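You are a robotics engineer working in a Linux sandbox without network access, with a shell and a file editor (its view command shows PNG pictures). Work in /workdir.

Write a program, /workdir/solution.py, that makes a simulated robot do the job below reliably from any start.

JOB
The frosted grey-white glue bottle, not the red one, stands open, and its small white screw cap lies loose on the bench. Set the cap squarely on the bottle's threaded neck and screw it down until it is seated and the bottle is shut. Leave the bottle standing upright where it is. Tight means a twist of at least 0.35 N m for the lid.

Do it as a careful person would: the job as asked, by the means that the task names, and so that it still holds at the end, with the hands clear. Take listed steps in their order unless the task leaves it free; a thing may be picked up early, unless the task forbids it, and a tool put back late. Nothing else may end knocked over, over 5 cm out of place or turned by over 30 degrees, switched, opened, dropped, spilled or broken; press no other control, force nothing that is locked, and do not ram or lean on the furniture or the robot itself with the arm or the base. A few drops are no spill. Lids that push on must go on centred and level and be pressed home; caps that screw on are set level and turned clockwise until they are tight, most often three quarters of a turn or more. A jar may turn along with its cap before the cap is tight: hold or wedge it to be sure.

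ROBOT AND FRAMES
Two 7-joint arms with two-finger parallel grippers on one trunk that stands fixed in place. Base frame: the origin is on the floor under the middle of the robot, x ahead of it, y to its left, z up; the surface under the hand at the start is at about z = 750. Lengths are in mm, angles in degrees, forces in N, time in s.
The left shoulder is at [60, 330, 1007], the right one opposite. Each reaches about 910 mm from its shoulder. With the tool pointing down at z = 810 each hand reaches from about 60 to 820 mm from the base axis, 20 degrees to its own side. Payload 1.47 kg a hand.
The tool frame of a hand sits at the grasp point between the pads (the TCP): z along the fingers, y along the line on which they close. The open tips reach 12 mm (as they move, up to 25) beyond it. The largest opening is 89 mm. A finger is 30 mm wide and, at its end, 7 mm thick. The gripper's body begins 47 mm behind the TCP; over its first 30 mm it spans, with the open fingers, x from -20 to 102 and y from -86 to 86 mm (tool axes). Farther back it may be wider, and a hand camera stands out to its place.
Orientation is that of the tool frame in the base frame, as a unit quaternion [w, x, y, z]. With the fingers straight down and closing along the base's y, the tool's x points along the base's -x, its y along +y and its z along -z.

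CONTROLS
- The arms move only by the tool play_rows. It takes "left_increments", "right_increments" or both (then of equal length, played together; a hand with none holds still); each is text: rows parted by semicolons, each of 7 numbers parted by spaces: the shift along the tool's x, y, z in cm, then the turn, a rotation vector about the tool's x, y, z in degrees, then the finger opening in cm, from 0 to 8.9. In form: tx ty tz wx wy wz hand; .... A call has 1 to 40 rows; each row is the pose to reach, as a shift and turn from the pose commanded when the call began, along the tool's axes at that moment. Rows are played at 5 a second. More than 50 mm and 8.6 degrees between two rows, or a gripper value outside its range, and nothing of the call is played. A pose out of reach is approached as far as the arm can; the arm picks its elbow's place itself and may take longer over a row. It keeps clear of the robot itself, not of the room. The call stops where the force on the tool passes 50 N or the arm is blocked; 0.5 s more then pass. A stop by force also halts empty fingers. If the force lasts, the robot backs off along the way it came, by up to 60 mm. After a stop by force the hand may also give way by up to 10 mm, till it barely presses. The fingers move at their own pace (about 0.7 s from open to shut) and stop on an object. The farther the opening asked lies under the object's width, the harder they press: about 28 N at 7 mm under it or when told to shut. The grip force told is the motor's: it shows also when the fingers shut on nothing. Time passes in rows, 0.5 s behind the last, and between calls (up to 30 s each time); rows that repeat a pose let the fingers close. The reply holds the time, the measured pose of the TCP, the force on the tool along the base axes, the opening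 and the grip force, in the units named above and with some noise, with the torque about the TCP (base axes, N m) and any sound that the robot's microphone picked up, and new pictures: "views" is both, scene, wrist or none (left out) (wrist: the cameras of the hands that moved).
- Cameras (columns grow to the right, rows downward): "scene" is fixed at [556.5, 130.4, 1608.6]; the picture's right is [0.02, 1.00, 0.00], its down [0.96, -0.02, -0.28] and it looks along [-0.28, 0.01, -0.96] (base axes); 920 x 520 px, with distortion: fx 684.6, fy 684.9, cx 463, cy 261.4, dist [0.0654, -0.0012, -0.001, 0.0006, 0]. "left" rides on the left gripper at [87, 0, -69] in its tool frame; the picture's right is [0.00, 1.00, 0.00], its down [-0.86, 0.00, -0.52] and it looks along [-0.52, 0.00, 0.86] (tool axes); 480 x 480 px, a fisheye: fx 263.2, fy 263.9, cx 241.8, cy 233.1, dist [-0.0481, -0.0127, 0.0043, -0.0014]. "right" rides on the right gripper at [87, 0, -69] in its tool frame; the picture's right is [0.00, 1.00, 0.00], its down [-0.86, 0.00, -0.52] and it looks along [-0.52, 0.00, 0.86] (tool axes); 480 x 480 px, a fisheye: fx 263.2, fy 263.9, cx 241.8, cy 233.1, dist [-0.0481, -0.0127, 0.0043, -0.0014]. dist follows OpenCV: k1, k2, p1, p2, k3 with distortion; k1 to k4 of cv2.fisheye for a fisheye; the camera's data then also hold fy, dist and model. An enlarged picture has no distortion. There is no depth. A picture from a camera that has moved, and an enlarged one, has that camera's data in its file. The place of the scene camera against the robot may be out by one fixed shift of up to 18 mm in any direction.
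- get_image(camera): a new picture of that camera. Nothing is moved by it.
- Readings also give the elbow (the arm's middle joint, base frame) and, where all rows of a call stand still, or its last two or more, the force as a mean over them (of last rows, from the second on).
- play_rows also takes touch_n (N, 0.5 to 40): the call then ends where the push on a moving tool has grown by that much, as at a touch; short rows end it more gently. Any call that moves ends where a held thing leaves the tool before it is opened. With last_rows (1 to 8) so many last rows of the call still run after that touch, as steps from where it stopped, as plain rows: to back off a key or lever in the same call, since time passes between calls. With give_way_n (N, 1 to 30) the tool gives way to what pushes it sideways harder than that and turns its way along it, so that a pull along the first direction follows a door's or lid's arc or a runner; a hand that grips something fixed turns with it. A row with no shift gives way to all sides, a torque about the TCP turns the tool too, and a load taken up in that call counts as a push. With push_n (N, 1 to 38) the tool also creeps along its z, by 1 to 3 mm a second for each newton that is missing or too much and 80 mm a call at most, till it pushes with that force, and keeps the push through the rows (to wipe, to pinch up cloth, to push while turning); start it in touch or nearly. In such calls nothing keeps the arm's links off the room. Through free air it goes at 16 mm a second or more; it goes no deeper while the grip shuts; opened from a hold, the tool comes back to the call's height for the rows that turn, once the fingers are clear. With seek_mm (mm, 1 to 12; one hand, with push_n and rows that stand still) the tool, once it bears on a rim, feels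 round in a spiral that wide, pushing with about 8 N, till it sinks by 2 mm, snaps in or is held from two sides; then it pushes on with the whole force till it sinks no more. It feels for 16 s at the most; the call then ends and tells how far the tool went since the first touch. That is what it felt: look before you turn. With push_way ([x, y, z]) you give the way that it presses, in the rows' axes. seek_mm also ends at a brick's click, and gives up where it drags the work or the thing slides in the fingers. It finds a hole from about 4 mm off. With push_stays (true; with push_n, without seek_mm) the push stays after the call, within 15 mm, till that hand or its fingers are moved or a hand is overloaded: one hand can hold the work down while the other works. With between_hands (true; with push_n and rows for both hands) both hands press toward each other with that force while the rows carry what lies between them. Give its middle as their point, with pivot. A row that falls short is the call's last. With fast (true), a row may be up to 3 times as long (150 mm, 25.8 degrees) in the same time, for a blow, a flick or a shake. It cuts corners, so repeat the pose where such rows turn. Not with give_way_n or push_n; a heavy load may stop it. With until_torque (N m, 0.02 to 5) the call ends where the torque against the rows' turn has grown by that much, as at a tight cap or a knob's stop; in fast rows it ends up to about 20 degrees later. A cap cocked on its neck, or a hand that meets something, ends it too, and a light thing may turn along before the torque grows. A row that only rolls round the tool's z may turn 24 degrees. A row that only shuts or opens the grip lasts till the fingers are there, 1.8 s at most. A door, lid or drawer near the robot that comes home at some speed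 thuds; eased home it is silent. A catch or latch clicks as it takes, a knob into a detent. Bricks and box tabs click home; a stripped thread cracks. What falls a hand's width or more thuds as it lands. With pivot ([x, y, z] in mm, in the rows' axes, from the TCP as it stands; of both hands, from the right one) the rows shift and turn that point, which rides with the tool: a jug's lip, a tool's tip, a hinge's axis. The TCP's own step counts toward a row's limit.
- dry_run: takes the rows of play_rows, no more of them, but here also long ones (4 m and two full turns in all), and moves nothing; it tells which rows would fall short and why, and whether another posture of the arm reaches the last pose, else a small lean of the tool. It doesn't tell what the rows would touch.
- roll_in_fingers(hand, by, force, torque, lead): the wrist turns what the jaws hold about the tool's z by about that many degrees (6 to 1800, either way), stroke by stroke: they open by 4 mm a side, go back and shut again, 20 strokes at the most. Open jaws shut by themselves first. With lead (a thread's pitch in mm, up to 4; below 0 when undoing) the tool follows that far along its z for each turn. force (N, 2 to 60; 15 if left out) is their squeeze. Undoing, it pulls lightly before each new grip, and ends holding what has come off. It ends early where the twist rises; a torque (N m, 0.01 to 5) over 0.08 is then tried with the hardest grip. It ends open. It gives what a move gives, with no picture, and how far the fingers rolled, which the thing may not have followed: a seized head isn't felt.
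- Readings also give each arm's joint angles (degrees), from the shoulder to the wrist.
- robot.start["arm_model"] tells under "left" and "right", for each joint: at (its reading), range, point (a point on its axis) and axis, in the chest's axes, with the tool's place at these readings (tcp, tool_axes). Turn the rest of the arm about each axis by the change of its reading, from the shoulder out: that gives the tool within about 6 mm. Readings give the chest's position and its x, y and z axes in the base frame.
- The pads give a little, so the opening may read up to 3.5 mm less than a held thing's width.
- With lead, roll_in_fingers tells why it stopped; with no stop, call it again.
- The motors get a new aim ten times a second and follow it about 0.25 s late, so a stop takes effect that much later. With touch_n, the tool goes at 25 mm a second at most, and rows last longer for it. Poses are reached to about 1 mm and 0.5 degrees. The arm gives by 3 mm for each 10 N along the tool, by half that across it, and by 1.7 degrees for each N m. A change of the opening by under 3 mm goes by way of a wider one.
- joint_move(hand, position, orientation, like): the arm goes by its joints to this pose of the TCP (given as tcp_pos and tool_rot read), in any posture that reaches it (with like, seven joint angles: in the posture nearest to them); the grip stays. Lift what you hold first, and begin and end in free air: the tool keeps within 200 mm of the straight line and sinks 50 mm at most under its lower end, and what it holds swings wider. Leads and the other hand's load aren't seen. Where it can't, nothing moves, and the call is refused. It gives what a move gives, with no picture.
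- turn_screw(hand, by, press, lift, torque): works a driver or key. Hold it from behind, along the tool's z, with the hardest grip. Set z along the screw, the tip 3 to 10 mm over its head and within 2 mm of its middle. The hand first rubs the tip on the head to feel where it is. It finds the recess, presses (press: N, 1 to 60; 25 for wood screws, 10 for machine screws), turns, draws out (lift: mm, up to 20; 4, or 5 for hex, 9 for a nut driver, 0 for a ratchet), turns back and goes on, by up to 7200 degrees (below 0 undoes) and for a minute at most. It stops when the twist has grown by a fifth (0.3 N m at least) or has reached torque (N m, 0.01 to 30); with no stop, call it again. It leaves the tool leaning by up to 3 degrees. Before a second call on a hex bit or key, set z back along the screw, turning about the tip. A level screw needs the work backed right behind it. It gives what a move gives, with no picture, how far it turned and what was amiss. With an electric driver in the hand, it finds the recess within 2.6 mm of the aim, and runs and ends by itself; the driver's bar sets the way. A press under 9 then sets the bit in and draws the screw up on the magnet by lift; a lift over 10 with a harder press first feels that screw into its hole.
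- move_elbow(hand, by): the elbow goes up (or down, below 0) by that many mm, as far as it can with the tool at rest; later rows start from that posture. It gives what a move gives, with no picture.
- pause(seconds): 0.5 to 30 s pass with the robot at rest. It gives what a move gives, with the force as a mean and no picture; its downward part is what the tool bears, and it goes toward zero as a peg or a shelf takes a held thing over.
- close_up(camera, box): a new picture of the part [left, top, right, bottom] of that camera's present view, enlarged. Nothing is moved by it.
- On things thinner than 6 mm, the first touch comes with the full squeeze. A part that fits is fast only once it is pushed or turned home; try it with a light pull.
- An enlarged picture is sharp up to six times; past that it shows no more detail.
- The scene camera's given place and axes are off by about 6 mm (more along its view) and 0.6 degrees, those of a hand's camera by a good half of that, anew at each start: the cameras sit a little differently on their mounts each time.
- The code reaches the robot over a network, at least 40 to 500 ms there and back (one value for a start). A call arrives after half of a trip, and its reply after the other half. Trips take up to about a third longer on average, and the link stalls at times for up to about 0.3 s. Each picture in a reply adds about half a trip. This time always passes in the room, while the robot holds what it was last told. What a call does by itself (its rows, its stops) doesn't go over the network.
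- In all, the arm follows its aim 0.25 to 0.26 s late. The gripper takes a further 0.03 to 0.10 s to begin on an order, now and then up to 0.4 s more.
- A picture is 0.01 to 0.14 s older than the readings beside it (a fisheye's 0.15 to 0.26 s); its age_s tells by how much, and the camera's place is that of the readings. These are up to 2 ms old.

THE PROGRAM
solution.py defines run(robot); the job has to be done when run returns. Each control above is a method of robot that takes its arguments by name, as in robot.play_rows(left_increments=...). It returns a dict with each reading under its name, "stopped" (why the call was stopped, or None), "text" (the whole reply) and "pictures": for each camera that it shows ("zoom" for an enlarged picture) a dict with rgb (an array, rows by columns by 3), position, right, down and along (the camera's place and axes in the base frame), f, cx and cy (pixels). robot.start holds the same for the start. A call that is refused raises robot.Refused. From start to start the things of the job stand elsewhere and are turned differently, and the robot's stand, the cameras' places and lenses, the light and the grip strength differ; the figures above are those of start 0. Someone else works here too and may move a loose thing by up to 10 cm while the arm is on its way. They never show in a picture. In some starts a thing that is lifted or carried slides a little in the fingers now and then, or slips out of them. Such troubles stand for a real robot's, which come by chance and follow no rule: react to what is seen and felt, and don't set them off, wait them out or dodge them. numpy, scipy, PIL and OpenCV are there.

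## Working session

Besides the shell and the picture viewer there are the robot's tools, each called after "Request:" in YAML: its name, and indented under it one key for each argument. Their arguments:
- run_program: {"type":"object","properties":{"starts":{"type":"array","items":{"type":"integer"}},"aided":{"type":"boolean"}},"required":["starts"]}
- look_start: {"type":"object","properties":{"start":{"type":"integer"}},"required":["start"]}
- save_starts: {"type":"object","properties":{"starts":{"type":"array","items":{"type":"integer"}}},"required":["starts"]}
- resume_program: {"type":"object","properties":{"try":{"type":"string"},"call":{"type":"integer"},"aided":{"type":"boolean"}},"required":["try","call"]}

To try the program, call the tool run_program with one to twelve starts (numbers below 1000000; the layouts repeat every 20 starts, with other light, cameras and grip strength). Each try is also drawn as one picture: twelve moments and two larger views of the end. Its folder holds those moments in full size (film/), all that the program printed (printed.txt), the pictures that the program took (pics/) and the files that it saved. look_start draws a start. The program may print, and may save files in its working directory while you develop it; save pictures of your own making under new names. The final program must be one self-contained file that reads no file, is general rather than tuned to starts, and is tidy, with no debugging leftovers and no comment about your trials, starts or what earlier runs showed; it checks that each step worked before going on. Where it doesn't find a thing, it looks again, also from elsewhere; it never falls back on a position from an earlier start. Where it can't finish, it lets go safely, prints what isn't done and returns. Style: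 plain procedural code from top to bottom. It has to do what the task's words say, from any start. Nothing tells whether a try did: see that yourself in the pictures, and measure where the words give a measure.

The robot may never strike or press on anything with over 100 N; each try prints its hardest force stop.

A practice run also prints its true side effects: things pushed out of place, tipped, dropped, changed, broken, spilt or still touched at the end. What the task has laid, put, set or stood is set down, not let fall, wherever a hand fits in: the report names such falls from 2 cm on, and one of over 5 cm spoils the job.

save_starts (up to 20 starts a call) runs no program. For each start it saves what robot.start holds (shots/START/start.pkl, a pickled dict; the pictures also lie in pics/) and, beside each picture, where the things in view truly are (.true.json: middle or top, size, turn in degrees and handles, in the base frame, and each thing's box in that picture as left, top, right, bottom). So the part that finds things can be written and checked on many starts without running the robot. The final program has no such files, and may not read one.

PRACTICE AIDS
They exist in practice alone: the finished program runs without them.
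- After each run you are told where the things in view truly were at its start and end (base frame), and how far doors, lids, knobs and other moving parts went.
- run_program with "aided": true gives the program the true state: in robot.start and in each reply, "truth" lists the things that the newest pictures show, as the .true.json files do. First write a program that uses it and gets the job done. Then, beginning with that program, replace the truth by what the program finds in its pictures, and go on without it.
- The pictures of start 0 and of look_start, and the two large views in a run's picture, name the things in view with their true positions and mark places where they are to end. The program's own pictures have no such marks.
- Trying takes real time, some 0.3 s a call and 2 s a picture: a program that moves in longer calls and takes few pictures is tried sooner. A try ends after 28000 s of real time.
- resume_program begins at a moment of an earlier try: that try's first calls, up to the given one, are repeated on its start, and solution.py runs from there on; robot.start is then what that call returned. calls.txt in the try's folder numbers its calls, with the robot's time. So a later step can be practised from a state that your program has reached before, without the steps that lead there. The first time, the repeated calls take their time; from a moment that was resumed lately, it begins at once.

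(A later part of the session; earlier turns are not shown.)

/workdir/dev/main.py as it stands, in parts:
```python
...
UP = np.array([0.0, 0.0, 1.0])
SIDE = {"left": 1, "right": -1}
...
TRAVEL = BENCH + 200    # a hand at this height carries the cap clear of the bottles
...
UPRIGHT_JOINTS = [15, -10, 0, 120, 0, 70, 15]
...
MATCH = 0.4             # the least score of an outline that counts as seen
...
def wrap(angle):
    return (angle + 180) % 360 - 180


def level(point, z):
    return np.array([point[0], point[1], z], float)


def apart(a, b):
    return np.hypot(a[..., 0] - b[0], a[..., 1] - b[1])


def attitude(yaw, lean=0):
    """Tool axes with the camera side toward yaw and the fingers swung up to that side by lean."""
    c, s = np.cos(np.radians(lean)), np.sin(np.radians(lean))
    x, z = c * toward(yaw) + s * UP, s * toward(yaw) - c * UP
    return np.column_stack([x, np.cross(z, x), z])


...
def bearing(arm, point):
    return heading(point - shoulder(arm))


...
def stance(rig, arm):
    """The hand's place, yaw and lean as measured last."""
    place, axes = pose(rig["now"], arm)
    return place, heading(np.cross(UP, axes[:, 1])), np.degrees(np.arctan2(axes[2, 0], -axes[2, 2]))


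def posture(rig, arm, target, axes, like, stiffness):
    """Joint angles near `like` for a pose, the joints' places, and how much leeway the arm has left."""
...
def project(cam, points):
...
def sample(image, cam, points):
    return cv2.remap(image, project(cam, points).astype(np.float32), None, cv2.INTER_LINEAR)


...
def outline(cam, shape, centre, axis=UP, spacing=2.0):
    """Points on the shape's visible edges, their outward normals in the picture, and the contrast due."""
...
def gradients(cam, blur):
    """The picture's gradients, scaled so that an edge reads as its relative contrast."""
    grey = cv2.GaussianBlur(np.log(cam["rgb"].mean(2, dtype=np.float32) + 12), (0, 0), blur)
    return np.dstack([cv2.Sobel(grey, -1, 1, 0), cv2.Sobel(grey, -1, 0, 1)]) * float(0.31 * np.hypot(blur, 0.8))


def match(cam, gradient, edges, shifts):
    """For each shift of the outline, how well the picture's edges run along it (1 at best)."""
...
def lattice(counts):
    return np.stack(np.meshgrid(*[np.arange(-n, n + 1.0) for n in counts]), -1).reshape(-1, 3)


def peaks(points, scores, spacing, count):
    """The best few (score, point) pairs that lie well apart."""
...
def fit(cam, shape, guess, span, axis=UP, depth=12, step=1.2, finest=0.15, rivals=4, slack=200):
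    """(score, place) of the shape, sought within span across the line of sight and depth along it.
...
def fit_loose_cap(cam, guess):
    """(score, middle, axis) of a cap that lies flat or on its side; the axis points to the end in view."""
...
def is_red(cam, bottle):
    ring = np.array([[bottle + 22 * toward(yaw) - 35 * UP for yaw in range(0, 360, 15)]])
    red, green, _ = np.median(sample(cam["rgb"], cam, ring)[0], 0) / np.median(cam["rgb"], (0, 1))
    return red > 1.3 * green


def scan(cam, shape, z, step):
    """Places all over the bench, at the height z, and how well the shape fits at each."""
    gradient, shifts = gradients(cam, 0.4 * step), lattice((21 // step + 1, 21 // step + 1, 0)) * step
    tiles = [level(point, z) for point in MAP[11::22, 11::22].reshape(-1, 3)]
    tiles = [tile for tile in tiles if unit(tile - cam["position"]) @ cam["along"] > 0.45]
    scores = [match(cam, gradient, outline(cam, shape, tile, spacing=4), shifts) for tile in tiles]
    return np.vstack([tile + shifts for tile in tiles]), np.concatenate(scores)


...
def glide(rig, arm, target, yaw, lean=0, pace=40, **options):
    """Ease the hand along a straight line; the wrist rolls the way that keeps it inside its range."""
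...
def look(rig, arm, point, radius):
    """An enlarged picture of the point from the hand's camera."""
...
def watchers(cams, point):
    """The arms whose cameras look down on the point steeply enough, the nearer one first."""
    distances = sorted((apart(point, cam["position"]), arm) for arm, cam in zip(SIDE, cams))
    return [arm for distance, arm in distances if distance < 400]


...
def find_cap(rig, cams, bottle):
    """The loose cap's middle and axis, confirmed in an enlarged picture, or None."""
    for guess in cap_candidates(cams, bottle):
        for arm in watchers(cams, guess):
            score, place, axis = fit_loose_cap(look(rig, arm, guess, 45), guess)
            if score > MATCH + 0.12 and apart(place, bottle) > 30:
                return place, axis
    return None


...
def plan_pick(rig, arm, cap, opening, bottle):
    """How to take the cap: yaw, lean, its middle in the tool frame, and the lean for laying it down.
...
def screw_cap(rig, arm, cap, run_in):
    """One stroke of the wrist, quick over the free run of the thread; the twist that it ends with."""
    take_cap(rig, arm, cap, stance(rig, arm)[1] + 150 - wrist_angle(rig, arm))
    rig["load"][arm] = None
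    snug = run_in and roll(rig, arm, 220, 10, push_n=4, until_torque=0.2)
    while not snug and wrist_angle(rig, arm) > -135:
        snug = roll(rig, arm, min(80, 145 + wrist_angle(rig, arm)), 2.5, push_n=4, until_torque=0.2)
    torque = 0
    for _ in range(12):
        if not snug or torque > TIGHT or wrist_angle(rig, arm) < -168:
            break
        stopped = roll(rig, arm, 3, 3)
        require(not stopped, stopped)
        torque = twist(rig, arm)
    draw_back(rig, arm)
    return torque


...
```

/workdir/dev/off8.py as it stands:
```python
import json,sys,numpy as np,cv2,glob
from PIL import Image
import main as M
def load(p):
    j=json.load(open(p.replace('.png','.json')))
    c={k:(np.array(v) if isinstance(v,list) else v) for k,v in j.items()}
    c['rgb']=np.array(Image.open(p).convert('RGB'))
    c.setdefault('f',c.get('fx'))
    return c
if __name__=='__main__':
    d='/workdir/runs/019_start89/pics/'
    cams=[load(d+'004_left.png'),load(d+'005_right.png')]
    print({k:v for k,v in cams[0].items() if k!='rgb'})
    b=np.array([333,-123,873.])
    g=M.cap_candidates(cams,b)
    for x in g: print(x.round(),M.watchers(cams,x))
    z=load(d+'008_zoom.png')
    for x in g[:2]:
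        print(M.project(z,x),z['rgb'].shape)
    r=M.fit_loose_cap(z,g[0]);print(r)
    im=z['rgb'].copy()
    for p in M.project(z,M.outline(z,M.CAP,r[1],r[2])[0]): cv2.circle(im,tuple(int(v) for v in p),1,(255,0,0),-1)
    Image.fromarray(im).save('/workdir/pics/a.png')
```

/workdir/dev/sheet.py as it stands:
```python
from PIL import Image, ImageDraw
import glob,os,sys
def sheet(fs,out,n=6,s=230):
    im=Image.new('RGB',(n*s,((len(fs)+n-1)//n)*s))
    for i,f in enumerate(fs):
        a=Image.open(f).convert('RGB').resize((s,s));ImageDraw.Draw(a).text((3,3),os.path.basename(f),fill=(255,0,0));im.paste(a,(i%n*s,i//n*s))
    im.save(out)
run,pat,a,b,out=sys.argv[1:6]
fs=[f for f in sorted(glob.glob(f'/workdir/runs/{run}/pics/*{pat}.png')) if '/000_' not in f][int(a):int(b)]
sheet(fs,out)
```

```bash
cd /workdir/dev; cat > off12.py <<'EOF'
import pickle,numpy as np,cv2
import main as M
np.set_printoptions(suppress=True)
R=pickle.load(open('cand_fits.pkl','rb'));T=pickle.load(open('true_fits.pkl','rb'))
def feats(r):
    z,p,ax=r['z'],r['p'],r['ax']
    white=z['rgb'].min(2)
    pale=np.percentile(M.sample(white,z,(p+2*M.lattice((4,4,4)))[None]),80)/np.percentile(white,90)
    e=M.outline(z,M.CAP,p,ax)
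    sh=np.array([8*(np.cos(t)*z['right']+np.sin(t)*z['down']) for t in np.radians(np.arange(0,360,5))])
    riv=M.match(z,M.gradients(z,1.5),e,sh).max()
    return r['s'],pale,r['s']-riv,2*r['s']-riv
tr=[r for r in T+R if r['true']]
F=np.array([feats(r) for r in tr]);print(np.percentile(F,[0,5,50,95,100],axis=0).round(2))
for r,f in sorted(zip(tr,F),key=lambda e:e[1][3])[:10]: print('T',r['name'][-14:],r.get('tilt'),f.round(2))
for r,f in sorted(zip(tr,F),key=lambda e:e[1][1])[:6]: print('Tp',r['name'][-14:],r.get('tilt'),f.round(2))
fa=[r for r in R if not r['true']]
G=np.array([feats(r) for r in fa])
for r,f in sorted(zip(fa,G),key=lambda e:-e[1][3])[:22]: print('F',r['p'].round(),f.round(2))
for r,f in [e for e in sorted(zip(fa,G),key=lambda e:-e[1][3]) if e[1][1]>0.5][:12]: print('Fp',r['p'].round(),f.round(2))
EOF
python3 off12.py
```

```text
[[0.41 0.55 0.14 0.55]
 [0.64 0.67 0.26 0.94]
 [0.78 1.02 0.38 1.15]
 [0.89 1.13 0.58 1.47]
 [0.9  1.16 0.61 1.5 ]]
T _start14018#77 180 [0.41 0.71 0.15 0.55]
T _start14018#78 180 [0.42 0.71 0.18 0.6 ]
T 7_start6115#34 0 [0.41 0.91 0.2  0.61]
T 4_start2005#90 90 [0.49 0.97 0.14 0.63]
T 7_start6115#36 0 [0.41 0.91 0.23 0.64]
T 0_start17#far1 180 [0.66 0.55 0.2  0.85]
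T 10_start8#far1 180 [0.66 0.57 0.22 0.88]
T _start14018#79 180 [0.64 0.6  0.28 0.92]
T 10_start8#far3 90 [0.61 1.1  0.34 0.95]
T 021_start97 None [0.66 1.04 0.33 1.  ]
Tp 0_start17#far4 180 [0.73 0.55 0.28 1.01]
Tp 0_start17#far1 180 [0.66 0.55 0.2  0.85]
Tp 10_start8#far1 180 [0.66 0.57 0.22 0.88]
Tp 10_start8#far2 180 [0.76 0.57 0.24 1.  ]
Tp _start14018#79 180 [0.64 0.6  0.28 0.92]
Tp 4_start3000#57 180 [0.86 0.62 0.35 1.21]
F [540. 629. 764.] [0.71 0.3  0.02 0.74]
F [596. 617. 764.] [0.71 0.34 0.02 0.73]
F [661. -17. 764.] [0.56 0.36 0.15 0.71]
F [538. 634. 764.] [0.7  0.34 0.01 0.71]
F [677.  39. 764.] [0.61 0.28 0.1  0.71]
F [493. 615. 764.] [0.64 0.31 0.05 0.69]
F [535. 610. 764.] [0.65 0.33 0.04 0.69]
F [732. 310. 758.] [0.5  0.8  0.17 0.67]
F [ 197. -433.  764.] [0.5  0.08 0.15 0.66]
F [537. 608. 764.] [0.64 0.32 0.02 0.65]
F [ 195. -436.  764.] [0.49 0.28 0.15 0.65]
F [728. -11. 764.] [0.52 0.4  0.13 0.64]
F [ 195. -427.  764.] [0.55 0.26 0.09 0.64]
F [ 187. -443.  764.] [0.5  0.29 0.14 0.64]
F [191. 438. 764.] [0.5  0.23 0.14 0.63]
F [191. 437. 764.] [0.5  0.26 0.14 0.63]
F [725.  39. 764.] [0.54 0.24 0.09 0.63]
F [194. 433. 764.] [0.48 0.07 0.14 0.63]
F [705. -10. 764.] [0.54 0.37 0.08 0.62]
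F [258. 152. 764.] [0.42 0.23 0.2  0.62]
F [811. 413. 758.] [0.46 0.25 0.16 0.62]
F [732. -13. 764.] [0.52 0.37 0.1  0.62]
Fp [732. 310. 758.] [0.5  0.8  0.17 0.67]
Fp [233. 198. 764.] [0.51 0.66 0.09 0.6 ]
Fp [704.  -8. 764.] [0.49 0.57 0.09 0.58]
Fp [749. 310. 764.] [0.52 0.73 0.06 0.58]
Fp [708. 327. 764.] [0.42 0.66 0.14 0.56]
Fp [742. -19. 764.] [0.48 0.52 0.07 0.55]
Fp [704.  -8. 764.] [0.46 0.59 0.08 0.55]
Fp [607. 261. 764.] [0.46 0.6  0.09 0.54]
Fp [701. -16. 764.] [0.45 0.59 0.08 0.53]
Fp [562. 260. 764.] [0.46 0.57 0.07 0.53]
Fp [505. 597. 764.] [0.37 0.83 0.16 0.53]
Fp [787. 408. 758.] [0.43 0.7  0.1  0.53]
```

```bash
cd /workdir/dev; python3 - <<'EOF'
s=open('main.py').read()
def rep(a,b):
    global s
    assert s.count(a)==1,a
    s=s.replace(a,b)
rep('''def scan(cam, shape, z, step):''','''def is_pale(cam, cap):
    whiteness = cam["rgb"].min(2)
    inside = sample(whiteness, cam, cap + 2 * lattice((4, 4, 4))[None])
    return np.percentile(inside, 80) > 0.46 * np.percentile(whiteness, 90)


def scan(cam, shape, z, step):''')
rep('''            score, place, axis = fit_loose_cap(look(rig, arm, guess, 45), guess)
            if score > MATCH + 0.12 and apart(place, bottle) > 30:
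''','''            cam = look(rig, arm, guess, 45)
            score, place, axis = fit_loose_cap(cam, guess)
            if score > MATCH + 0.15 and is_pale(cam, place) and apart(place, bottle) > 30:
''')
rep("    for _ in range(12):\n        try:\n            if work","    for _ in range(20):\n        try:\n            if work")
open('main.py','w').write(s)
EOF
python3 - <<'EOF'
import pickle,glob,numpy as np,sys
sys.path.insert(0,'/workdir/dev')
import main as M
R=pickle.load(open('/workdir/dev/cand_fits.pkl','rb'));T=pickle.load(open('/workdir/dev/true_fits.pkl','rb'))
ok=lambda r: r['s']>0.55 and M.is_pale(r['z'],r['p'])
print('true kept',sum(ok(r) for r in R+T if r['true']),'of',sum(r['true'] for r in R+T),'before',sum(r['s']>0.52 for r in R+T if r['true']))
print('false kept',sum(ok(r) for r in R if not r['true']),'of',sum(not r['true'] for r in R),'before',sum(r['s']>0.52 for r in R if not r['true']))
for f in sorted(glob.glob('/workdir/runs/021_*/cands.pkl')):
    out=pickle.load(open(f,'rb'))
    tb=[t['centre'] for o in out for t in o['truth'] if t['name']=='glue bottle'][0]
    print([int(M.apart(o['bottle'],tb)) for o in out],end=' ')
EOF
```

```text
true kept 148 of 153 before 148
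false kept 0 of 227 before 23
[2, 1, 4] [5, 5, 7, 4] [3, 3, 3] [2, 1, 3, 1] [6, 5, 7, 4] [4, 18, 3] [2, 1, 4] [0, 0, 1, 0] 
```

```bash
cd /workdir; cp dev/main.py solution.py; python3 -c "import solution; print('ok')"; awk 'length>120' solution.py | wc -l
```

```text
ok
0
```

Request:
run_program:
  starts: [109,101,103,104,108,111,115,116,118,119,107,117]

```text
start 109: the program ran to its end; ended at 166 s after 81 calls; force stops 0; side effects: none; picture: runs/022_start109/film.png
truly, at the start (base frame, mm): glue bottle middle [333.0, -123.0, 811.0], turned -159.0 degrees; drying fan vanes middle [483.0, -693.0, 1015.0], turned to 0.0 degrees (shut 0.0, open 180.0); dial middle [610.0, -510.0, 798.0], turned to 0.0 degrees (shut 0.0, open 355.0); curing timer middle [610.0, -510.0, 767.0], turned 100.0 degrees; drying fan middle [446.0, -712.0, 949.0], turned 117.0 degrees; lid middle [470.0, -70.0, 758.0], turned 90.0 degrees; drying fan speed dial middle [508.0, -680.0, 797.0], turned to 0.0 degrees (shut 0.0, open 120.0); lid middle [700.0, 150.0, 878.0], turned 46.0 degrees; glue remover bottle middle [700.0, 150.0, 816.0], turned 46.0 degrees; glue-stained reject hull middle [743.0, -34.0, 767.0], turned 152.0 degrees; tank hull middle [760.0, 5.0, 759.0], turned 151.0 degrees; bag of spare wheels middle [642.0, 282.0, 754.0]
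truly, at the end (base frame, mm): glue bottle middle [333.0, -122.0, 811.0], turned -159.0 degrees; lid middle [333.0, -122.0, 869.0], turned -152.0 degrees; lid middle [700.0, 150.0, 878.0], turned 46.0 degrees; glue remover bottle middle [700.0, 150.0, 816.0], turned 46.0 degrees; glue-stained reject hull middle [743.0, -34.0, 767.0], turned 152.0 degrees; tank hull middle [760.0, 5.0, 759.0], turned 151.0 degrees; bag of spare wheels middle [642.0, 282.0, 754.0]
truly, parts that move: drying fan vanes turns from 0 (shut) to 180 (open) degrees: 0 at the start, 0 to 0 on the way, 0 at the end; dial turns from 0 (shut) to 355 (open) degrees: 0 at the start, 0 to 0 on the way, 0 at the end; drying fan speed dial turns from 0 (shut) to 120 (open) degrees: 0 at the start, 0 to 0 on the way, 0 at the end

start 101: the program ran to its end; ended at 172 s after 79 calls; force stops 0; side effects: none; picture: runs/022_start101/film.png
truly, at the start (base frame, mm): glue bottle middle [257.0, 219.0, 811.0], turned 43.0 degrees; masking tape middle [545.0, 570.0, 762.0], turned 90.0 degrees; frosted plastic cup middle [609.0, 433.0, 793.0], turned 90.0 degrees; lid middle [420.0, -20.0, 758.0], turned 90.0 degrees; lid middle [650.0, 200.0, 878.0], turned 46.0 degrees; bag of spare wheels middle [592.0, 332.0, 754.0]; reject bin middle [595.0, 720.0, 813.0], turned 90.0 degrees; glue remover bottle middle [650.0, 200.0, 816.0], turned 46.0 degrees; domed cream lid middle [666.0, 341.0, 779.0], turned 90.0 degrees; glue-stained reject hull middle [693.0, 16.0, 767.0], turned 152.0 degrees; taped flap dish middle [698.0, 443.0, 756.0], turned 90.0 degrees; hand cream pot middle [666.0, 341.0, 759.0], turned 90.0 degrees; hair tie middle [667.0, 344.0, 752.0];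 tank hull middle [710.0, 54.0, 759.0], turned 151.0 degrees; work lamp middle [399.0, 900.0, 978.0], turned 78.0 degrees
truly, at the end (base frame, mm): glue bottle middle [258.0, 220.0, 811.0], turned 42.0 degrees; lid middle [258.0, 220.0, 869.0], turned -173.0 degrees; lid middle [650.0, 200.0, 878.0], turned 46.0 degrees; glue remover bottle middle [650.0, 200.0, 816.0], turned 46.0 degrees; bag of spare wheels middle [592.0, 332.0, 754.0]; glue-stained reject hull middle [693.0, 16.0, 767.0], turned 152.0 degrees; tank hull middle [710.0, 54.0, 759.0], turned 151.0 degrees; domed cream lid middle [666.0, 341.0, 779.0], turned 90.0 degrees; hand cream pot middle [666.0, 341.0, 759.0], turned 90.0 degrees
truly, parts that move: dial turns from 0 (shut) to 355 (open) degrees: 0 at the start, 0 to 0 on the way, 0 at the end; drying fan vanes turns from 0 (shut) to 180 (open) degrees: 0 at the start, 0 to 0 on the way, 0 at the end; drying fan speed dial turns from 0 (shut) to 120 (open) degrees: 0 at the start, 0 to 0 on the way, 0 at the end

start 103: the program ran to its end; ended at 168 s after 75 calls; force stops 0; side effects: none; picture: runs/022_start103/film.png
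truly, at the start (base frame, mm): glue bottle middle [441.0, 48.0, 811.0], turned 145.0 degrees; lid middle [470.0, -120.0, 758.0], turned 90.0 degrees; lid middle [700.0, 100.0, 878.0], turned 46.0 degrees; glue remover bottle middle [700.0, 100.0, 816.0], turned 46.0 degrees; bag of spare wheels middle [642.0, 232.0, 754.0]
truly, at the end (base frame, mm): glue bottle middle [442.0, 49.0, 811.0], turned 144.0 degrees; lid middle [442.0, 49.0, 869.0], turned 147.0 degrees; lid middle [700.0, 100.0, 878.0], turned 46.0 degrees; glue remover bottle middle [700.0, 100.0, 816.0], turned 46.0 degrees; glue-stained reject hull middle [743.0, -84.0, 767.0], turned 152.0 degrees; bag of spare wheels middle [642.0, 232.0, 754.0]; tank hull middle [760.0, -46.0, 759.0], turned 151.0 degrees; domed cream lid middle [716.0, 241.0, 779.0], turned 90.0 degrees; hand cream pot middle [716.0, 241.0, 759.0], turned 90.0 degrees; frosted plastic cup middle [659.0, 333.0, 793.0], turned 90.0 degrees; hair tie middle [717.0, 244.0, 752.0]

start 104: the program ran to its end; ended at 188 s after 90 calls; force stops 0; side effects: none; picture: runs/022_start104/film.png
truly, at the start (base frame, mm): glue bottle middle [314.0, 194.0, 811.0], turned -112.0 degrees; lid middle [420.0, -70.0, 758.0], turned 90.0 degrees; lid middle [650.0, 150.0, 878.0], turned 46.0 degrees; glue-stained reject hull middle [693.0, -34.0, 767.0], turned 152.0 degrees; glue remover bottle middle [650.0, 150.0, 816.0], turned 46.0 degrees; tank hull middle [710.0, 5.0, 759.0], turned 151.0 degrees; frosted plastic cup middle [609.0, 383.0, 793.0], turned 90.0 degrees; bag of spare wheels middle [592.0, 282.0, 754.0]; domed cream lid middle [666.0, 291.0, 779.0], turned 90.0 degrees
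truly, at the end (base frame, mm): glue bottle middle [315.0, 194.0, 811.0], turned -112.0 degrees; lid middle [315.0, 194.0, 869.0], turned 177.0 degrees; lid middle [650.0, 150.0, 878.0], turned 46.0 degrees; glue remover bottle middle [650.0, 150.0, 816.0], turned 46.0 degrees; bag of spare wheels middle [592.0, 282.0, 754.0]; glue-stained reject hull middle [693.0, -34.0, 767.0], turned 152.0 degrees; tank hull middle [710.0, 5.0, 759.0], turned 151.0 degrees; frosted plastic cup middle [609.0, 383.0, 793.0], turned 90.0 degrees; domed cream lid middle [666.0, 291.0, 779.0], turned 90.0 degrees; hand cream pot middle [666.0, 291.0, 759.0], turned 90.0 degrees; hair tie middle [667.0, 294.0, 752.0]
truly, parts that move: dial turns from 0 (shut) to 355 (open) degrees: 0 at the start, 0 to 0 on the way, 0 at the end; drying fan vanes turns from 0 (shut) to 180 (open) degrees: 0 at the start, 0 to 0 on the way, 0 at the end

start 108: the program ran to its end; ended at 158 s after 75 calls; force stops 0; side effects: none; picture: runs/022_start108/film.png
truly, at the start (base frame, mm): glue bottle middle [475.0, 172.0, 811.0], turned -53.0 degrees; lid middle [470.0, -70.0, 758.0], turned 90.0 degrees; lid middle [700.0, 150.0, 878.0], turned 46.0 degrees; bag of spare wheels middle [642.0, 282.0, 754.0]; glue remover bottle middle [700.0, 150.0, 816.0], turned 46.0 degrees; glue-stained reject hull middle [743.0, -34.0, 767.0], turned 152.0 degrees; frosted plastic cup middle [659.0, 383.0, 793.0], turned 90.0 degrees; tank hull middle [760.0, 5.0, 759.0], turned 151.0 degrees; domed cream lid middle [716.0, 291.0, 779.0], turned 90.0 degrees; hand cream pot middle [716.0, 291.0, 759.0], turned 90.0 degrees; hair tie middle [717.0, 294.0, 752.0]; masking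 tape middle [595.0, 520.0, 762.0], turned 90.0 degrees
truly, at the end (base frame, mm): glue bottle middle [475.0, 172.0, 811.0], turned -54.0 degrees; lid middle [475.0, 172.0, 869.0], turned 144.0 degrees; lid middle [700.0, 150.0, 878.0], turned 46.0 degrees; glue remover bottle middle [700.0, 150.0, 816.0], turned 46.0 degrees; bag of spare wheels middle [642.0, 282.0, 754.0]; glue-stained reject hull middle [743.0, -34.0, 767.0], turned 152.0 degrees; domed cream lid middle [716.0, 291.0, 779.0], turned 90.0 degrees; frosted plastic cup middle [659.0, 383.0, 793.0], turned 90.0 degrees; tank hull middle [760.0, 5.0, 759.0], turned 151.0 degrees; hand cream pot middle [716.0, 291.0, 759.0], turned 90.0 degrees; hair tie middle [717.0, 294.0, 752.0]; rolled tape stub middle [765.0, 296.0, 754.0], turned 93.0 degrees; hatch cover middle [717.0, 382.0, 752.0], turned 90.0 degrees; mud flap middle [738.0, 379.0, 754.0], turned -171.0 degrees; wheel dish middle [793.0, 280.0, 757.0], turned 90.0 degrees; mud flap middle [737.0, 380.0, 752.0], turned 122.0 degrees
truly, parts that move: dial turns from 0 (shut) to 355 (open) degrees: 0 at the start, 0 to 0 on the way, 0 at the end; drying fan vanes turns from 0 (shut) to 180 (open) degrees: 0 at the start, 0 to 0 on the way, 0 at the end

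start 111: the program ran to its end; ended at 179 s after 78 calls; force stops 0; side effects: none; picture: runs/022_start111/film.png
truly, at the start (base frame, mm): glue bottle middle [336.0, 202.0, 811.0], turned -46.0 degrees; lid middle [420.0, -20.0, 758.0], turned 90.0 degrees; frosted plastic cup middle [609.0, 433.0, 793.0], turned 90.0 degrees; lid middle [650.0, 200.0, 878.0], turned 46.0 degrees; bag of spare wheels middle [592.0, 332.0, 754.0]; masking tape middle [545.0, 570.0, 762.0], turned 90.0 degrees; domed cream lid middle [666.0, 341.0, 779.0], turned 90.0 degrees; hand cream pot middle [666.0, 341.0, 759.0], turned 90.0 degrees; hair tie middle [667.0, 344.0, 752.0]; glue-stained reject hull middle [693.0, 16.0, 767.0], turned 152.0 degrees; glue remover bottle middle [650.0, 200.0, 816.0], turned 46.0 degrees; taped flap dish middle [698.0, 443.0, 756.0], turned 90.0 degrees; tank hull middle [710.0, 54.0, 759.0], turned 151.0 degrees; wheel dish middle [743.0, 329.0, 757.0], turned 90.0 degrees; reject bin middle [595.0, 720.0, 813.0], turned 90.0 degrees
truly, at the end (base frame, mm): glue bottle middle [336.0, 202.0, 811.0], turned -46.0 degrees; lid middle [336.0, 202.0, 869.0], turned 171.0 degrees; lid middle [650.0, 200.0, 878.0], turned 46.0 degrees; glue remover bottle middle [650.0, 200.0, 816.0], turned 46.0 degrees; glue-stained reject hull middle [693.0, 16.0, 767.0], turned 152.0 degrees; tank hull middle [710.0, 54.0, 759.0], turned 151.0 degrees; bag of spare wheels middle [592.0, 332.0, 754.0]; frosted plastic cup middle [609.0, 433.0, 793.0], turned 90.0 degrees; domed cream lid middle [666.0, 341.0, 779.0], turned 90.0 degrees; hand cream pot middle [666.0, 341.0, 759.0], turned 90.0 degrees
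truly, parts that move: dial turns from 0 (shut) to 355 (open) degrees: 0 at the start, 0 to 0 on the way, 0 at the end; drying fan vanes turns from 0 (shut) to 180 (open) degrees: 0 at the start, 0 to 0 on the way, 0 at the end; drying fan speed dial turns from 0 (shut) to 120 (open) degrees: 0 at the start, 0 to 0 on the way, 0 at the end

start 115: the program ran to its end; ended at 168 s after 75 calls; force stops 0; side effects: none; picture: runs/022_start115/film.png
truly, at the start (base frame, mm): glue bottle middle [485.0, 96.0, 811.0], turned -141.0 degrees; lid middle [700.0, 150.0, 878.0], turned 46.0 degrees; lid middle [470.0, -70.0, 758.0], turned 90.0 degrees; bag of spare wheels middle [642.0, 282.0, 754.0]; glue remover bottle middle [700.0, 150.0, 816.0], turned 46.0 degrees; frosted plastic cup middle [659.0, 383.0, 793.0], turned 90.0 degrees; domed cream lid middle [716.0, 291.0, 779.0], turned 90.0 degrees; hand cream pot middle [716.0, 291.0, 759.0], turned 90.0 degrees; hair tie middle [717.0, 294.0, 752.0]
truly, at the end (base frame, mm): glue bottle middle [486.0, 96.0, 811.0], turned -142.0 degrees; lid middle [486.0, 96.0, 869.0], turned 155.0 degrees; lid middle [700.0, 150.0, 878.0], turned 46.0 degrees; glue remover bottle middle [700.0, 150.0, 816.0], turned 46.0 degrees; glue-stained reject hull middle [743.0, -34.0, 767.0], turned 152.0 degrees; tank hull middle [760.0, 4.0, 759.0], turned 151.0 degrees; bag of spare wheels middle [642.0, 282.0, 754.0]; domed cream lid middle [716.0, 291.0, 779.0], turned 90.0 degrees; hand cream pot middle [716.0, 291.0, 759.0], turned 90.0 degrees; hair tie middle [717.0, 294.0, 752.0]; frosted plastic cup middle [659.0, 383.0, 793.0], turned 90.0 degrees; taped toothpick middle [801.0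, 188.0, 752.0], turned -173.0 degrees; wheel dish middle [793.0, 279.0, 757.0], turned 90.0 degrees; glue needle middle [870.0, 194.0, 788.0], turned 91.0 degrees
truly, parts that move: dial turns from 0 (shut) to 355 (open) degrees: 0 at the start, 0 to 0 on the way, 0 at the end

start 116: the program ran to its end; ended at 194 s after 81 calls; force stops 0; side effects: none; picture: runs/022_start116/film.png
truly, at the start (base frame, mm): glue bottle middle [430.0, 201.0, 811.0], turned 168.0 degrees; frosted plastic cup middle [709.0, 333.0, 793.0], turned 90.0 degrees; masking tape middle [645.0, 470.0, 762.0], turned 90.0 degrees; lid middle [520.0, -120.0, 758.0], turned 90.0 degrees; bag of spare wheels middle [692.0, 232.0, 754.0]; domed cream lid middle [766.0, 241.0, 779.0], turned 90.0 degrees; lid middle [750.0, 100.0, 878.0], turned 46.0 degrees; hand cream pot middle [766.0, 241.0, 759.0], turned 90.0 degrees; mud flap middle [785.0, 357.0, 752.0], turned -76.0 degrees; mud flap middle [788.0, 329.0, 754.0], turned -171.0 degrees; spare wheel middle [789.0, 374.0, 753.0], turned 90.0 degrees; reject bin middle [695.0, 620.0, 813.0], turned 90.0 degrees; mud flap middle [790.0, 347.0, 752.0], turned 16.0 degrees; hair tie middle [767.0, 244.0, 752.0]; mud flap middle [797.0, 338.0, 754.0], turned 121.0 degrees; taped flap dish middle [797.0, 344.0, 756.0], turned 90.0 degrees
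truly, at the end (base frame, mm): glue bottle middle [430.0, 201.0, 811.0], turned 168.0 degrees; lid middle [430.0, 201.0, 869.0], turned 154.0 degrees; lid middle [750.0, 100.0, 878.0], turned 46.0 degrees; glue remover bottle middle [750.0, 100.0, 816.0], turned 46.0 degrees; bag of spare wheels middle [692.0, 232.0, 754.0]; frosted plastic cup middle [709.0, 333.0, 793.0], turned 90.0 degrees; domed cream lid middle [766.0, 241.0, 779.0], turned 90.0 degrees; hand cream pot middle [766.0, 241.0, 759.0], turned 90.0 degrees; masking tape middle [645.0, 470.0, 762.0], turned 90.0 degrees; glue-stained reject hull middle [794.0, -84.0, 767.0], turned 152.0 degrees; hair tie middle [767.0, 244.0, 752.0]; tank hull middle [810.0, -45.0, 759.0], turned 151.0 degrees

start 118: the program ran to its end; ended at 203 s after 94 calls; force stops 0; side effects: none; picture: runs/022_start118/film.png
truly, at the start (base frame, mm): glue bottle middle [472.0, 202.0, 811.0], turned -165.0 degrees; frosted plastic cup middle [659.0, 433.0, 793.0], turned 90.0 degrees; lid middle [700.0, 200.0, 878.0], turned 46.0 degrees; bag of spare wheels middle [642.0, 332.0, 754.0]; lid middle [470.0, -20.0, 758.0], turned 90.0 degrees; masking tape middle [595.0, 570.0, 762.0], turned 90.0 degrees; domed cream lid middle [716.0, 341.0, 779.0], turned 90.0 degrees; glue remover bottle middle [700.0, 200.0, 816.0], turned 46.0 degrees; hand cream pot middle [716.0, 341.0, 759.0], turned 90.0 degrees; hair tie middle [717.0, 344.0, 752.0]; taped flap dish middle [747.0, 444.0, 756.0], turned 90.0 degrees
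truly, at the end (base frame, mm): glue bottle middle [471.0, 202.0, 811.0], turned -165.0 degrees; lid middle [471.0, 202.0, 869.0], turned 147.0 degrees; lid middle [700.0, 200.0, 878.0], turned 46.0 degrees; glue remover bottle middle [700.0, 200.0, 816.0], turned 46.0 degrees; bag of spare wheels middle [642.0, 332.0, 754.0]; glue-stained reject hull middle [743.0, 16.0, 767.0], turned 152.0 degrees; tank hull middle [760.0, 55.0, 759.0], turned 151.0 degrees; domed cream lid middle [716.0, 341.0, 779.0], turned 90.0 degrees; frosted plastic cup middle [659.0, 433.0, 793.0], turned 90.0 degrees; hand cream pot middle [716.0, 341.0, 759.0], turned 90.0 degrees; hair tie middle [717.0, 344.0, 752.0]; hatch cover middle [717.0, 432.0, 752.0], turned 90.0 degrees; wheel dish middle [793.0, 330.0, 757.0], turned 90.0 degrees; taped toothpick middle [801.0, 239.0, 752.0], turned -173.0 degrees; mud flap middle [738.0, 429.0, 754.0], turned -171.0 degrees; mud flap middle [737.0, 430.0, 752.0], turned 122.0 degrees
truly, parts that move: dial turns from 0 (shut) to 355 (open) degrees: 0 at the start, 0 to 0 on the way, 0 at the end; drying fan vanes turns from 0 (shut) to 180 (open) degrees: 0 at the start, 0 to 0 on the way, 0 at the end; drying fan speed dial turns from 0 (shut) to 120 (open) degrees: 0 at the start, 0 to 0 on the way, 0 at the end

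start 119: the program ran to its end; ended at 1278 s after 423 calls; force stops 0; side effects: none; picture: runs/022_start119/film.png
truly, at the start (base frame, mm): glue bottle middle [263.0, 72.0, 811.0], turned 170.0 degrees; lid middle [420.0, -70.0, 758.0], turned 90.0 degrees; lid middle [650.0, 150.0, 878.0], turned 46.0 degrees; glue remover bottle middle [650.0, 150.0, 816.0], turned 46.0 degrees; bag of spare wheels middle [592.0, 282.0, 754.0]; glue-stained reject hull middle [693.0, -34.0, 767.0], turned 152.0 degrees; frosted plastic cup middle [609.0, 383.0, 793.0], turned 90.0 degrees; domed cream lid middle [666.0, 291.0, 779.0], turned 90.0 degrees; hand cream pot middle [666.0, 291.0, 759.0], turned 90.0 degrees; tank hull middle [710.0, 5.0, 759.0], turned 151.0 degrees; hair tie middle [667.0, 294.0, 752.0]; dial middle [560.0, -510.0, 798.0], turned to 0.0 degrees (shut 0.0, open 355.0)
truly, at the end (base frame, mm): glue bottle middle [263.0, 72.0, 811.0], turned 170.0 degrees; lid middle [488.0, -121.0, 758.0], turned 20.0 degrees; glue-stained reject hull middle [693.0, -34.0, 767.0], turned 152.0 degrees; tank hull middle [710.0, 5.0, 759.0], turned 151.0 degrees; lid middle [650.0, 150.0, 878.0], turned 46.0 degrees; glue remover bottle middle [650.0, 150.0, 816.0], turned 46.0 degrees; dial middle [560.0, -510.0, 798.0], turned to 0.0 degrees (shut 0.0, open 355.0); tank hull middle [859.0, -146.0, 759.0], turned 170.0 degrees; drying fan middle [396.0, -712.0, 949.0], turned 117.0 degrees; curing timer middle [560.0, -510.0, 767.0], turned 100.0 degrees
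truly, parts that move: dial turns from 0 (shut) to 355 (open) degrees: 0 at the start, 0 to 0 on the way, 0 at the end; drying fan vanes turns from 0 (shut) to 180 (open) degrees: 0 at the start, 0 to 0 on the way, 0 at the end; drying fan speed dial turns from 0 (shut) to 120 (open) degrees: 0 at the start, 0 to 0 on the way, 0 at the end
Starting over: the cap has slipped out of the fingers
Starting over: the left hand does not reach its place
Starting over: the bottle is no longer where it was
Starting over: the left hand does not reach its place
Starting over: the left hand does not reach its place
Starting over: the left hand does not reach its place
Starting over: the bottle is no longer where it was
Starting over: the left hand does not reach its place
Starting over: the left hand does not reach its place
Starting over: the left hand does not reach its place
Starting over: the bottle is no longer where it was
Starting over: the left hand does not reach its place
Starting over: the left hand does not reach its place
Starting over: the left hand does not reach its place
Starting over: the bottle is no longer where it was
Starting over: the left hand does not reach its place
Starting over: the left hand does not reach its place
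Starting over: the left hand does not reach its place
Starting over: the left hand does not reach its place
Starting over: the left hand does not reach its place
Not done: the cap is not on the bottle

start 107: the program ran to its end; ended at 178 s after 85 calls; force stops 0; side effects: none; picture: runs/022_start107/film.png
truly, at the start (base frame, mm): glue bottle middle [427.0, 201.0, 811.0], turned 160.0 degrees; lid middle [650.0, 150.0, 878.0], turned 46.0 degrees; lid middle [420.0, -70.0, 758.0], turned 90.0 degrees; frosted plastic cup middle [609.0, 383.0, 793.0], turned 90.0 degrees; bag of spare wheels middle [592.0, 282.0, 754.0]; glue remover bottle middle [650.0, 150.0, 816.0], turned 46.0 degrees; domed cream lid middle [666.0, 291.0, 779.0], turned 90.0 degrees; masking tape middle [545.0, 520.0, 762.0], turned 90.0 degrees; hand cream pot middle [666.0, 291.0, 759.0], turned 90.0 degrees; hair tie middle [667.0, 294.0, 752.0]; taped flap dish middle [697.0, 394.0, 756.0], turned 90.0 degrees; wheel dish middle [743.0, 279.0, 757.0], turned 90.0 degrees; glue-stained reject hull middle [693.0, -34.0, 767.0], turned 152.0 degrees
truly, at the end (base frame, mm): glue bottle middle [427.0, 201.0, 811.0], turned 159.0 degrees; lid middle [427.0, 201.0, 869.0], turned 153.0 degrees; lid middle [650.0, 150.0, 878.0], turned 46.0 degrees; glue remover bottle middle [650.0, 150.0, 816.0], turned 46.0 degrees; bag of spare wheels middle [592.0, 282.0, 754.0]; glue-stained reject hull middle [693.0, -34.0, 767.0], turned 152.0 degrees; frosted plastic cup middle [609.0, 383.0, 793.0], turned 90.0 degrees; domed cream lid middle [666.0, 291.0, 779.0], turned 90.0 degrees; tank hull middle [710.0, 5.0, 759.0], turned 151.0 degrees; hand cream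 pot middle [666.0, 291.0, 759.0], turned 90.0 degrees; hair tie middle [667.0, 294.0, 752.0]; hatch cover middle [667.0, 382.0, 752.0], turned 90.0 degrees; rolled tape stub middle [715.0, 296.0, 754.0], turned 93.0 degrees; spare wheel middle [727.0, 256.0, 753.0], turned 90.0 degrees; armour plate middle [725.0, 281.0, 752.0], turned 130.0 degrees; armour plate middle [724.0, 298.0, 752.0], turned 110.0 degrees
truly, parts that move: dial turns from 0 (shut) to 355 (open) degrees: 0 at the start, 0 to 0 on the way, 0 at the end; drying fan vanes turns from 0 (shut) to 180 (open) degrees: 0 at the start, 0 to 0 on the way, 0 at the end

start 117: the program ran to its end; ended at 176 s after 84 calls; force stops 0; side effects: none; picture: runs/022_start117/film.png
truly, at the start (base frame, mm): glue bottle middle [472.0, 330.0, 811.0], turned 20.0 degrees; lid middle [520.0, -20.0, 758.0], turned 90.0 degrees
truly, at the end (base frame, mm): glue bottle middle [472.0, 331.0, 811.0], turned 19.0 degrees; lid middle [472.0, 331.0, 869.0], turned 139.0 degrees; lid middle [750.0, 200.0, 878.0], turned 46.0 degrees; glue remover bottle middle [750.0, 200.0, 816.0], turned 46.0 degrees; bag of spare wheels middle [692.0, 332.0, 754.0]; frosted plastic cup middle [709.0, 433.0, 793.0], turned 90.0 degrees; hair tie crimp middle [744.0, 345.0, 752.0], turned 87.0 degrees; domed cream lid middle [766.0, 341.0, 779.0], turned 90.0 degrees; masking tape middle [645.0, 570.0, 762.0], turned 90.0 degrees; hand cream pot middle [766.0, 341.0, 759.0], turned 90.0 degrees; hair tie middle [767.0, 344.0, 752.0]; glue-stained reject hull middle [793.0, 16.0, 767.0], turned 152.0 degrees; tank hull middle [810.0, 55.0, 759.0], turned 151.0 degrees; rolled tape stub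 middle [815.0, 346.0, 754.0], turned 93.0 degrees; taped flap dish middle [797.0, 444.0, 756.0], turned 90.0 degrees; armour plate middle [824.0, 348.0, 752.0], turned 110.0 degrees
truly, parts that move: dial turns from 0 (shut) to 355 (open) degrees: 0 at the start, 0 to 0 on the way, 0 at the end; drying fan vanes turns from 0 (shut) to 180 (open) degrees: 0 at the start, 0 to 0 on the way, 0 at the end
```

```bash
cd /workdir; sed -n 1,110p runs/022_start119/calls.txt | awk '{printf "%s:%s:%s ", $1,$2,substr($4,1,2)}'; python3 dev/sheet.py 022_start119 zoom 5 29 pics/s119.png
```

```text
1:4.0:jo 2:8.4:jo 3:8.8:ge 4:9.4:ge 5:14.2:cl 6:18.3:cl 7:23.0:jo 8:29.9:pl 9:30.4:cl 10:39.4:pl 11:39.8:cl 12:48.4:pl 13:48.9:cl 14:57.6:pl 15:58.0:cl 16:61.0:pl 17:66.1:pl 18:72.8:pl 19:73.2:cl 20:76.5:pl 21:78.2:pl 22:79.9:pl 23:82.9:pl 24:84.6:pl 25:86.6:jo 26:91.0:jo 27:91.4:ge 28:92.1:ge 29:97.2:cl 30:100.2:cl 31:105.1:jo 32:112.0:pl 33:112.4:cl 34:121.2:pl 35:121.7:cl 36:130.3:pl 37:130.7:cl 38:139.5:pl 39:139.9:cl 40:142.1:pl 41:146.2:pl 42:147.8:pl 43:149.6:pl 44:152.9:jo 45:156.9:jo 46:157.3:ge 47:157.9:ge 48:163.3:cl 49:164.1:cl 50:167.8:cl 51:172.3:jo 52:178.7:pl 53:179.1:cl 54:182.3:jo 55:185.2:jo 56:185.7:ge 57:186.3:ge 58:189.5:cl 59:190.5:cl 60:191.3:cl 61:192.3:cl 62:193.1:cl 63:194.1:cl 64:196.8:jo 65:199.1:jo 66:199.5:ge 67:200.1:ge 68:204.5:cl 69:207.8:cl 70:212.4:jo 71:219.3:pl 72:219.8:cl 73:228.6:pl 74:229.1:cl 75:237.7:pl 76:238.1:cl 77:246.8:pl 78:247.2:cl 79:249.2:pl 80:253.3:pl 81:254.9:pl 82:256.6:pl 83:259.6:jo 84:263.6:jo 85:264.1:ge 86:264.7:ge 87:269.2:cl 88:272.4:cl 89:277.0:jo 90:283.9:pl 91:284.4:cl 92:293.2:pl 93:293.6:cl 94:302.1:pl 95:302.5:cl 96:311.3:pl 97:311.7:cl 98:313.7:pl 99:317.8:pl 100:319.3:pl 101:320.9:pl 102:324.1:jo 103:328.4:jo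 104:328.8:ge 105:329.4:ge 106:333.1:cl 107:336.0:cl 108:340.8:jo 109:347.7:pl 110:348.1:cl 
```

View /workdir/pics/s119.png

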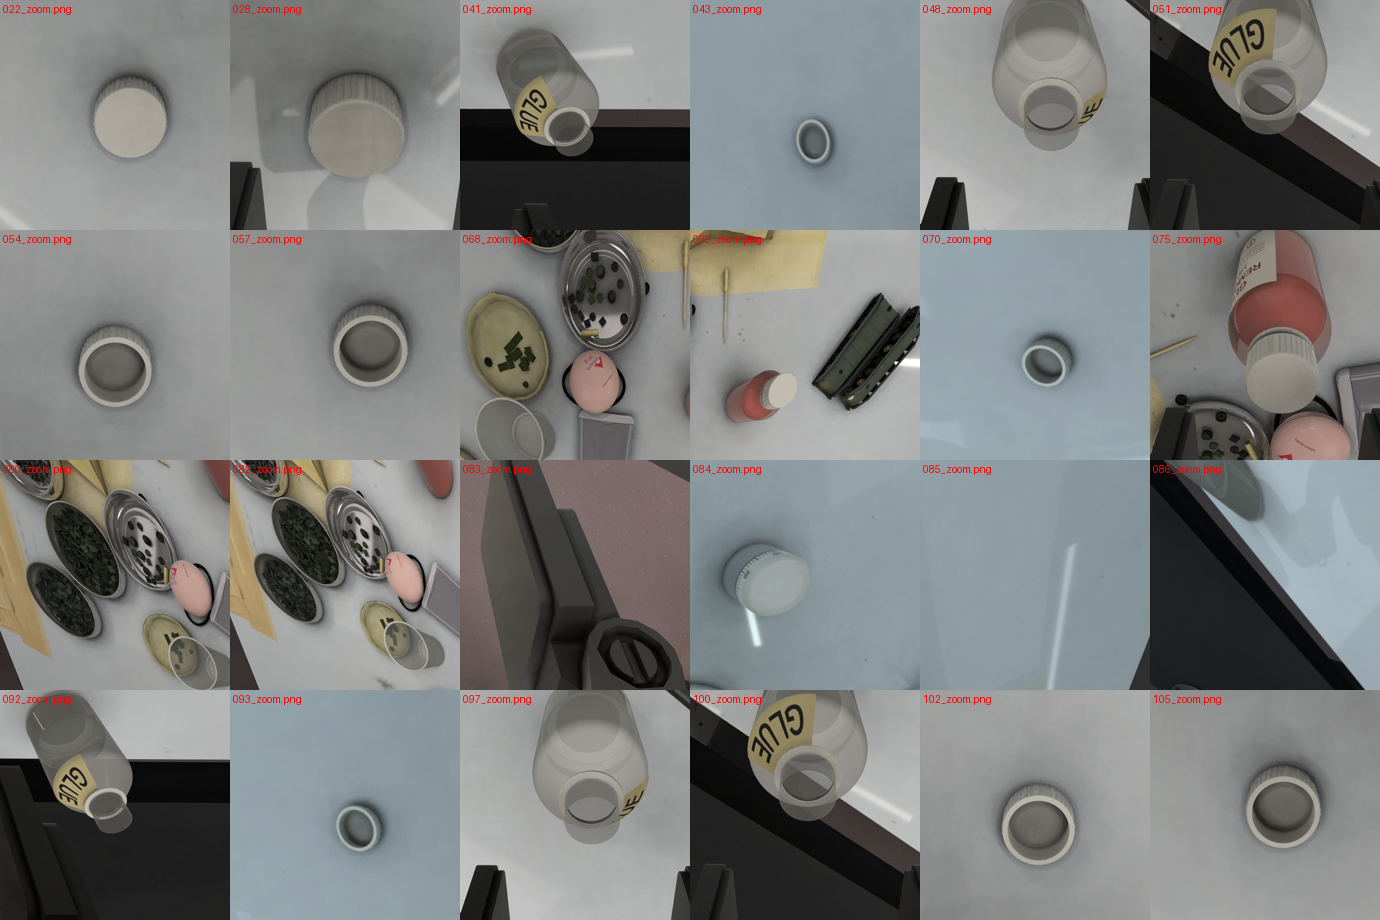

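```bash
cd /workdir/dev; cat > off13.py <<'EOF'
import numpy as np,cv2,main as M
from off8 import load
from PIL import Image
import glob
d='/workdir/runs/022_start119/pics/'
fs=sorted(glob.glob(d+'06*.png'));print([f[-13:] for f in fs])
cams=[load(f) for f in fs if 'left' in f or 'right' in f][:2]
gs=sorted([e for c in cams for e in M.peaks(*M.scan(c,M.BODY+M.NECK,M.MOUTH,3),40,3)],key=lambda e:-e[0])
for s,g in gs: print(round(s,2),g.round(),M.watchers(cams,g))
z=load(d+'069_zoom.png')
g=[g for s,g in gs if M.watchers(cams,g)][1]
s,p=M.fit(z,M.NECK,g,18,finest=0.3);print(s,p,M.is_red(z,p))
im=z['rgb'].copy()
for q in M.project(z,M.outline(z,M.NECK+M.BODY,p)[0]): cv2.circle(im,tuple(int(v) for v in q),1,(0,0,255),-1)
Image.fromarray(np.hstack([im,cams[0]['rgb'],cams[1]['rgb']])).save('/workdir/pics/a.png')
EOF
python3 off13.py
cat > t_reach.py <<'EOF'

def run(robot):
    rig = {"robot": robot, "now": robot.start, "gap": {'left':46,'right':89}, "load": dict.fromkeys(SIDE), "setbacks": 0}
    print(robot.start.keys())
    cap,bottle=np.array([488.,-121,758]),np.array([263.,72,873])
    plan=plan_pick(rig,'left',cap,UP,bottle);print(plan,bearing('left',cap),stance(rig,'left'),rig['now']['left_joint angles'])
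    yaw,lean,grip,lay=plan
    place=cap-attitude(yaw,lean)@grip
    for z in (place[2],place[2]+40,TRAVEL):
        print(z,posture(rig,'left',level(place,z),attitude(yaw,lean),[*UPRIGHT_JOINTS[:6],wrap(yaw-bearing('left',cap))],[1,1,6,1,1,1,1])[::2])
    for i in range(2):
        glide(rig,'left',level(place,TRAVEL),yaw,lean)
        print(level(place,TRAVEL),rig['now']['text'][:900])
EOF
cat main.py t_reach.py > ../solution.py
```

```text
['/066_left.png', '067_right.png', '/068_zoom.png', '/069_zoom.png']
0.6 [265.  67. 873.] []
0.57 [262.  67. 873.] []
0.47 [655. 287. 873.] ['left']
0.45 [652. 144. 873.] ['left']
0.32 [194.  59. 873.] []
0.29 [294.  38. 873.] ['left']
0.40831794694514006 [647.48906278 149.60909004 890.7465364 ] False
```

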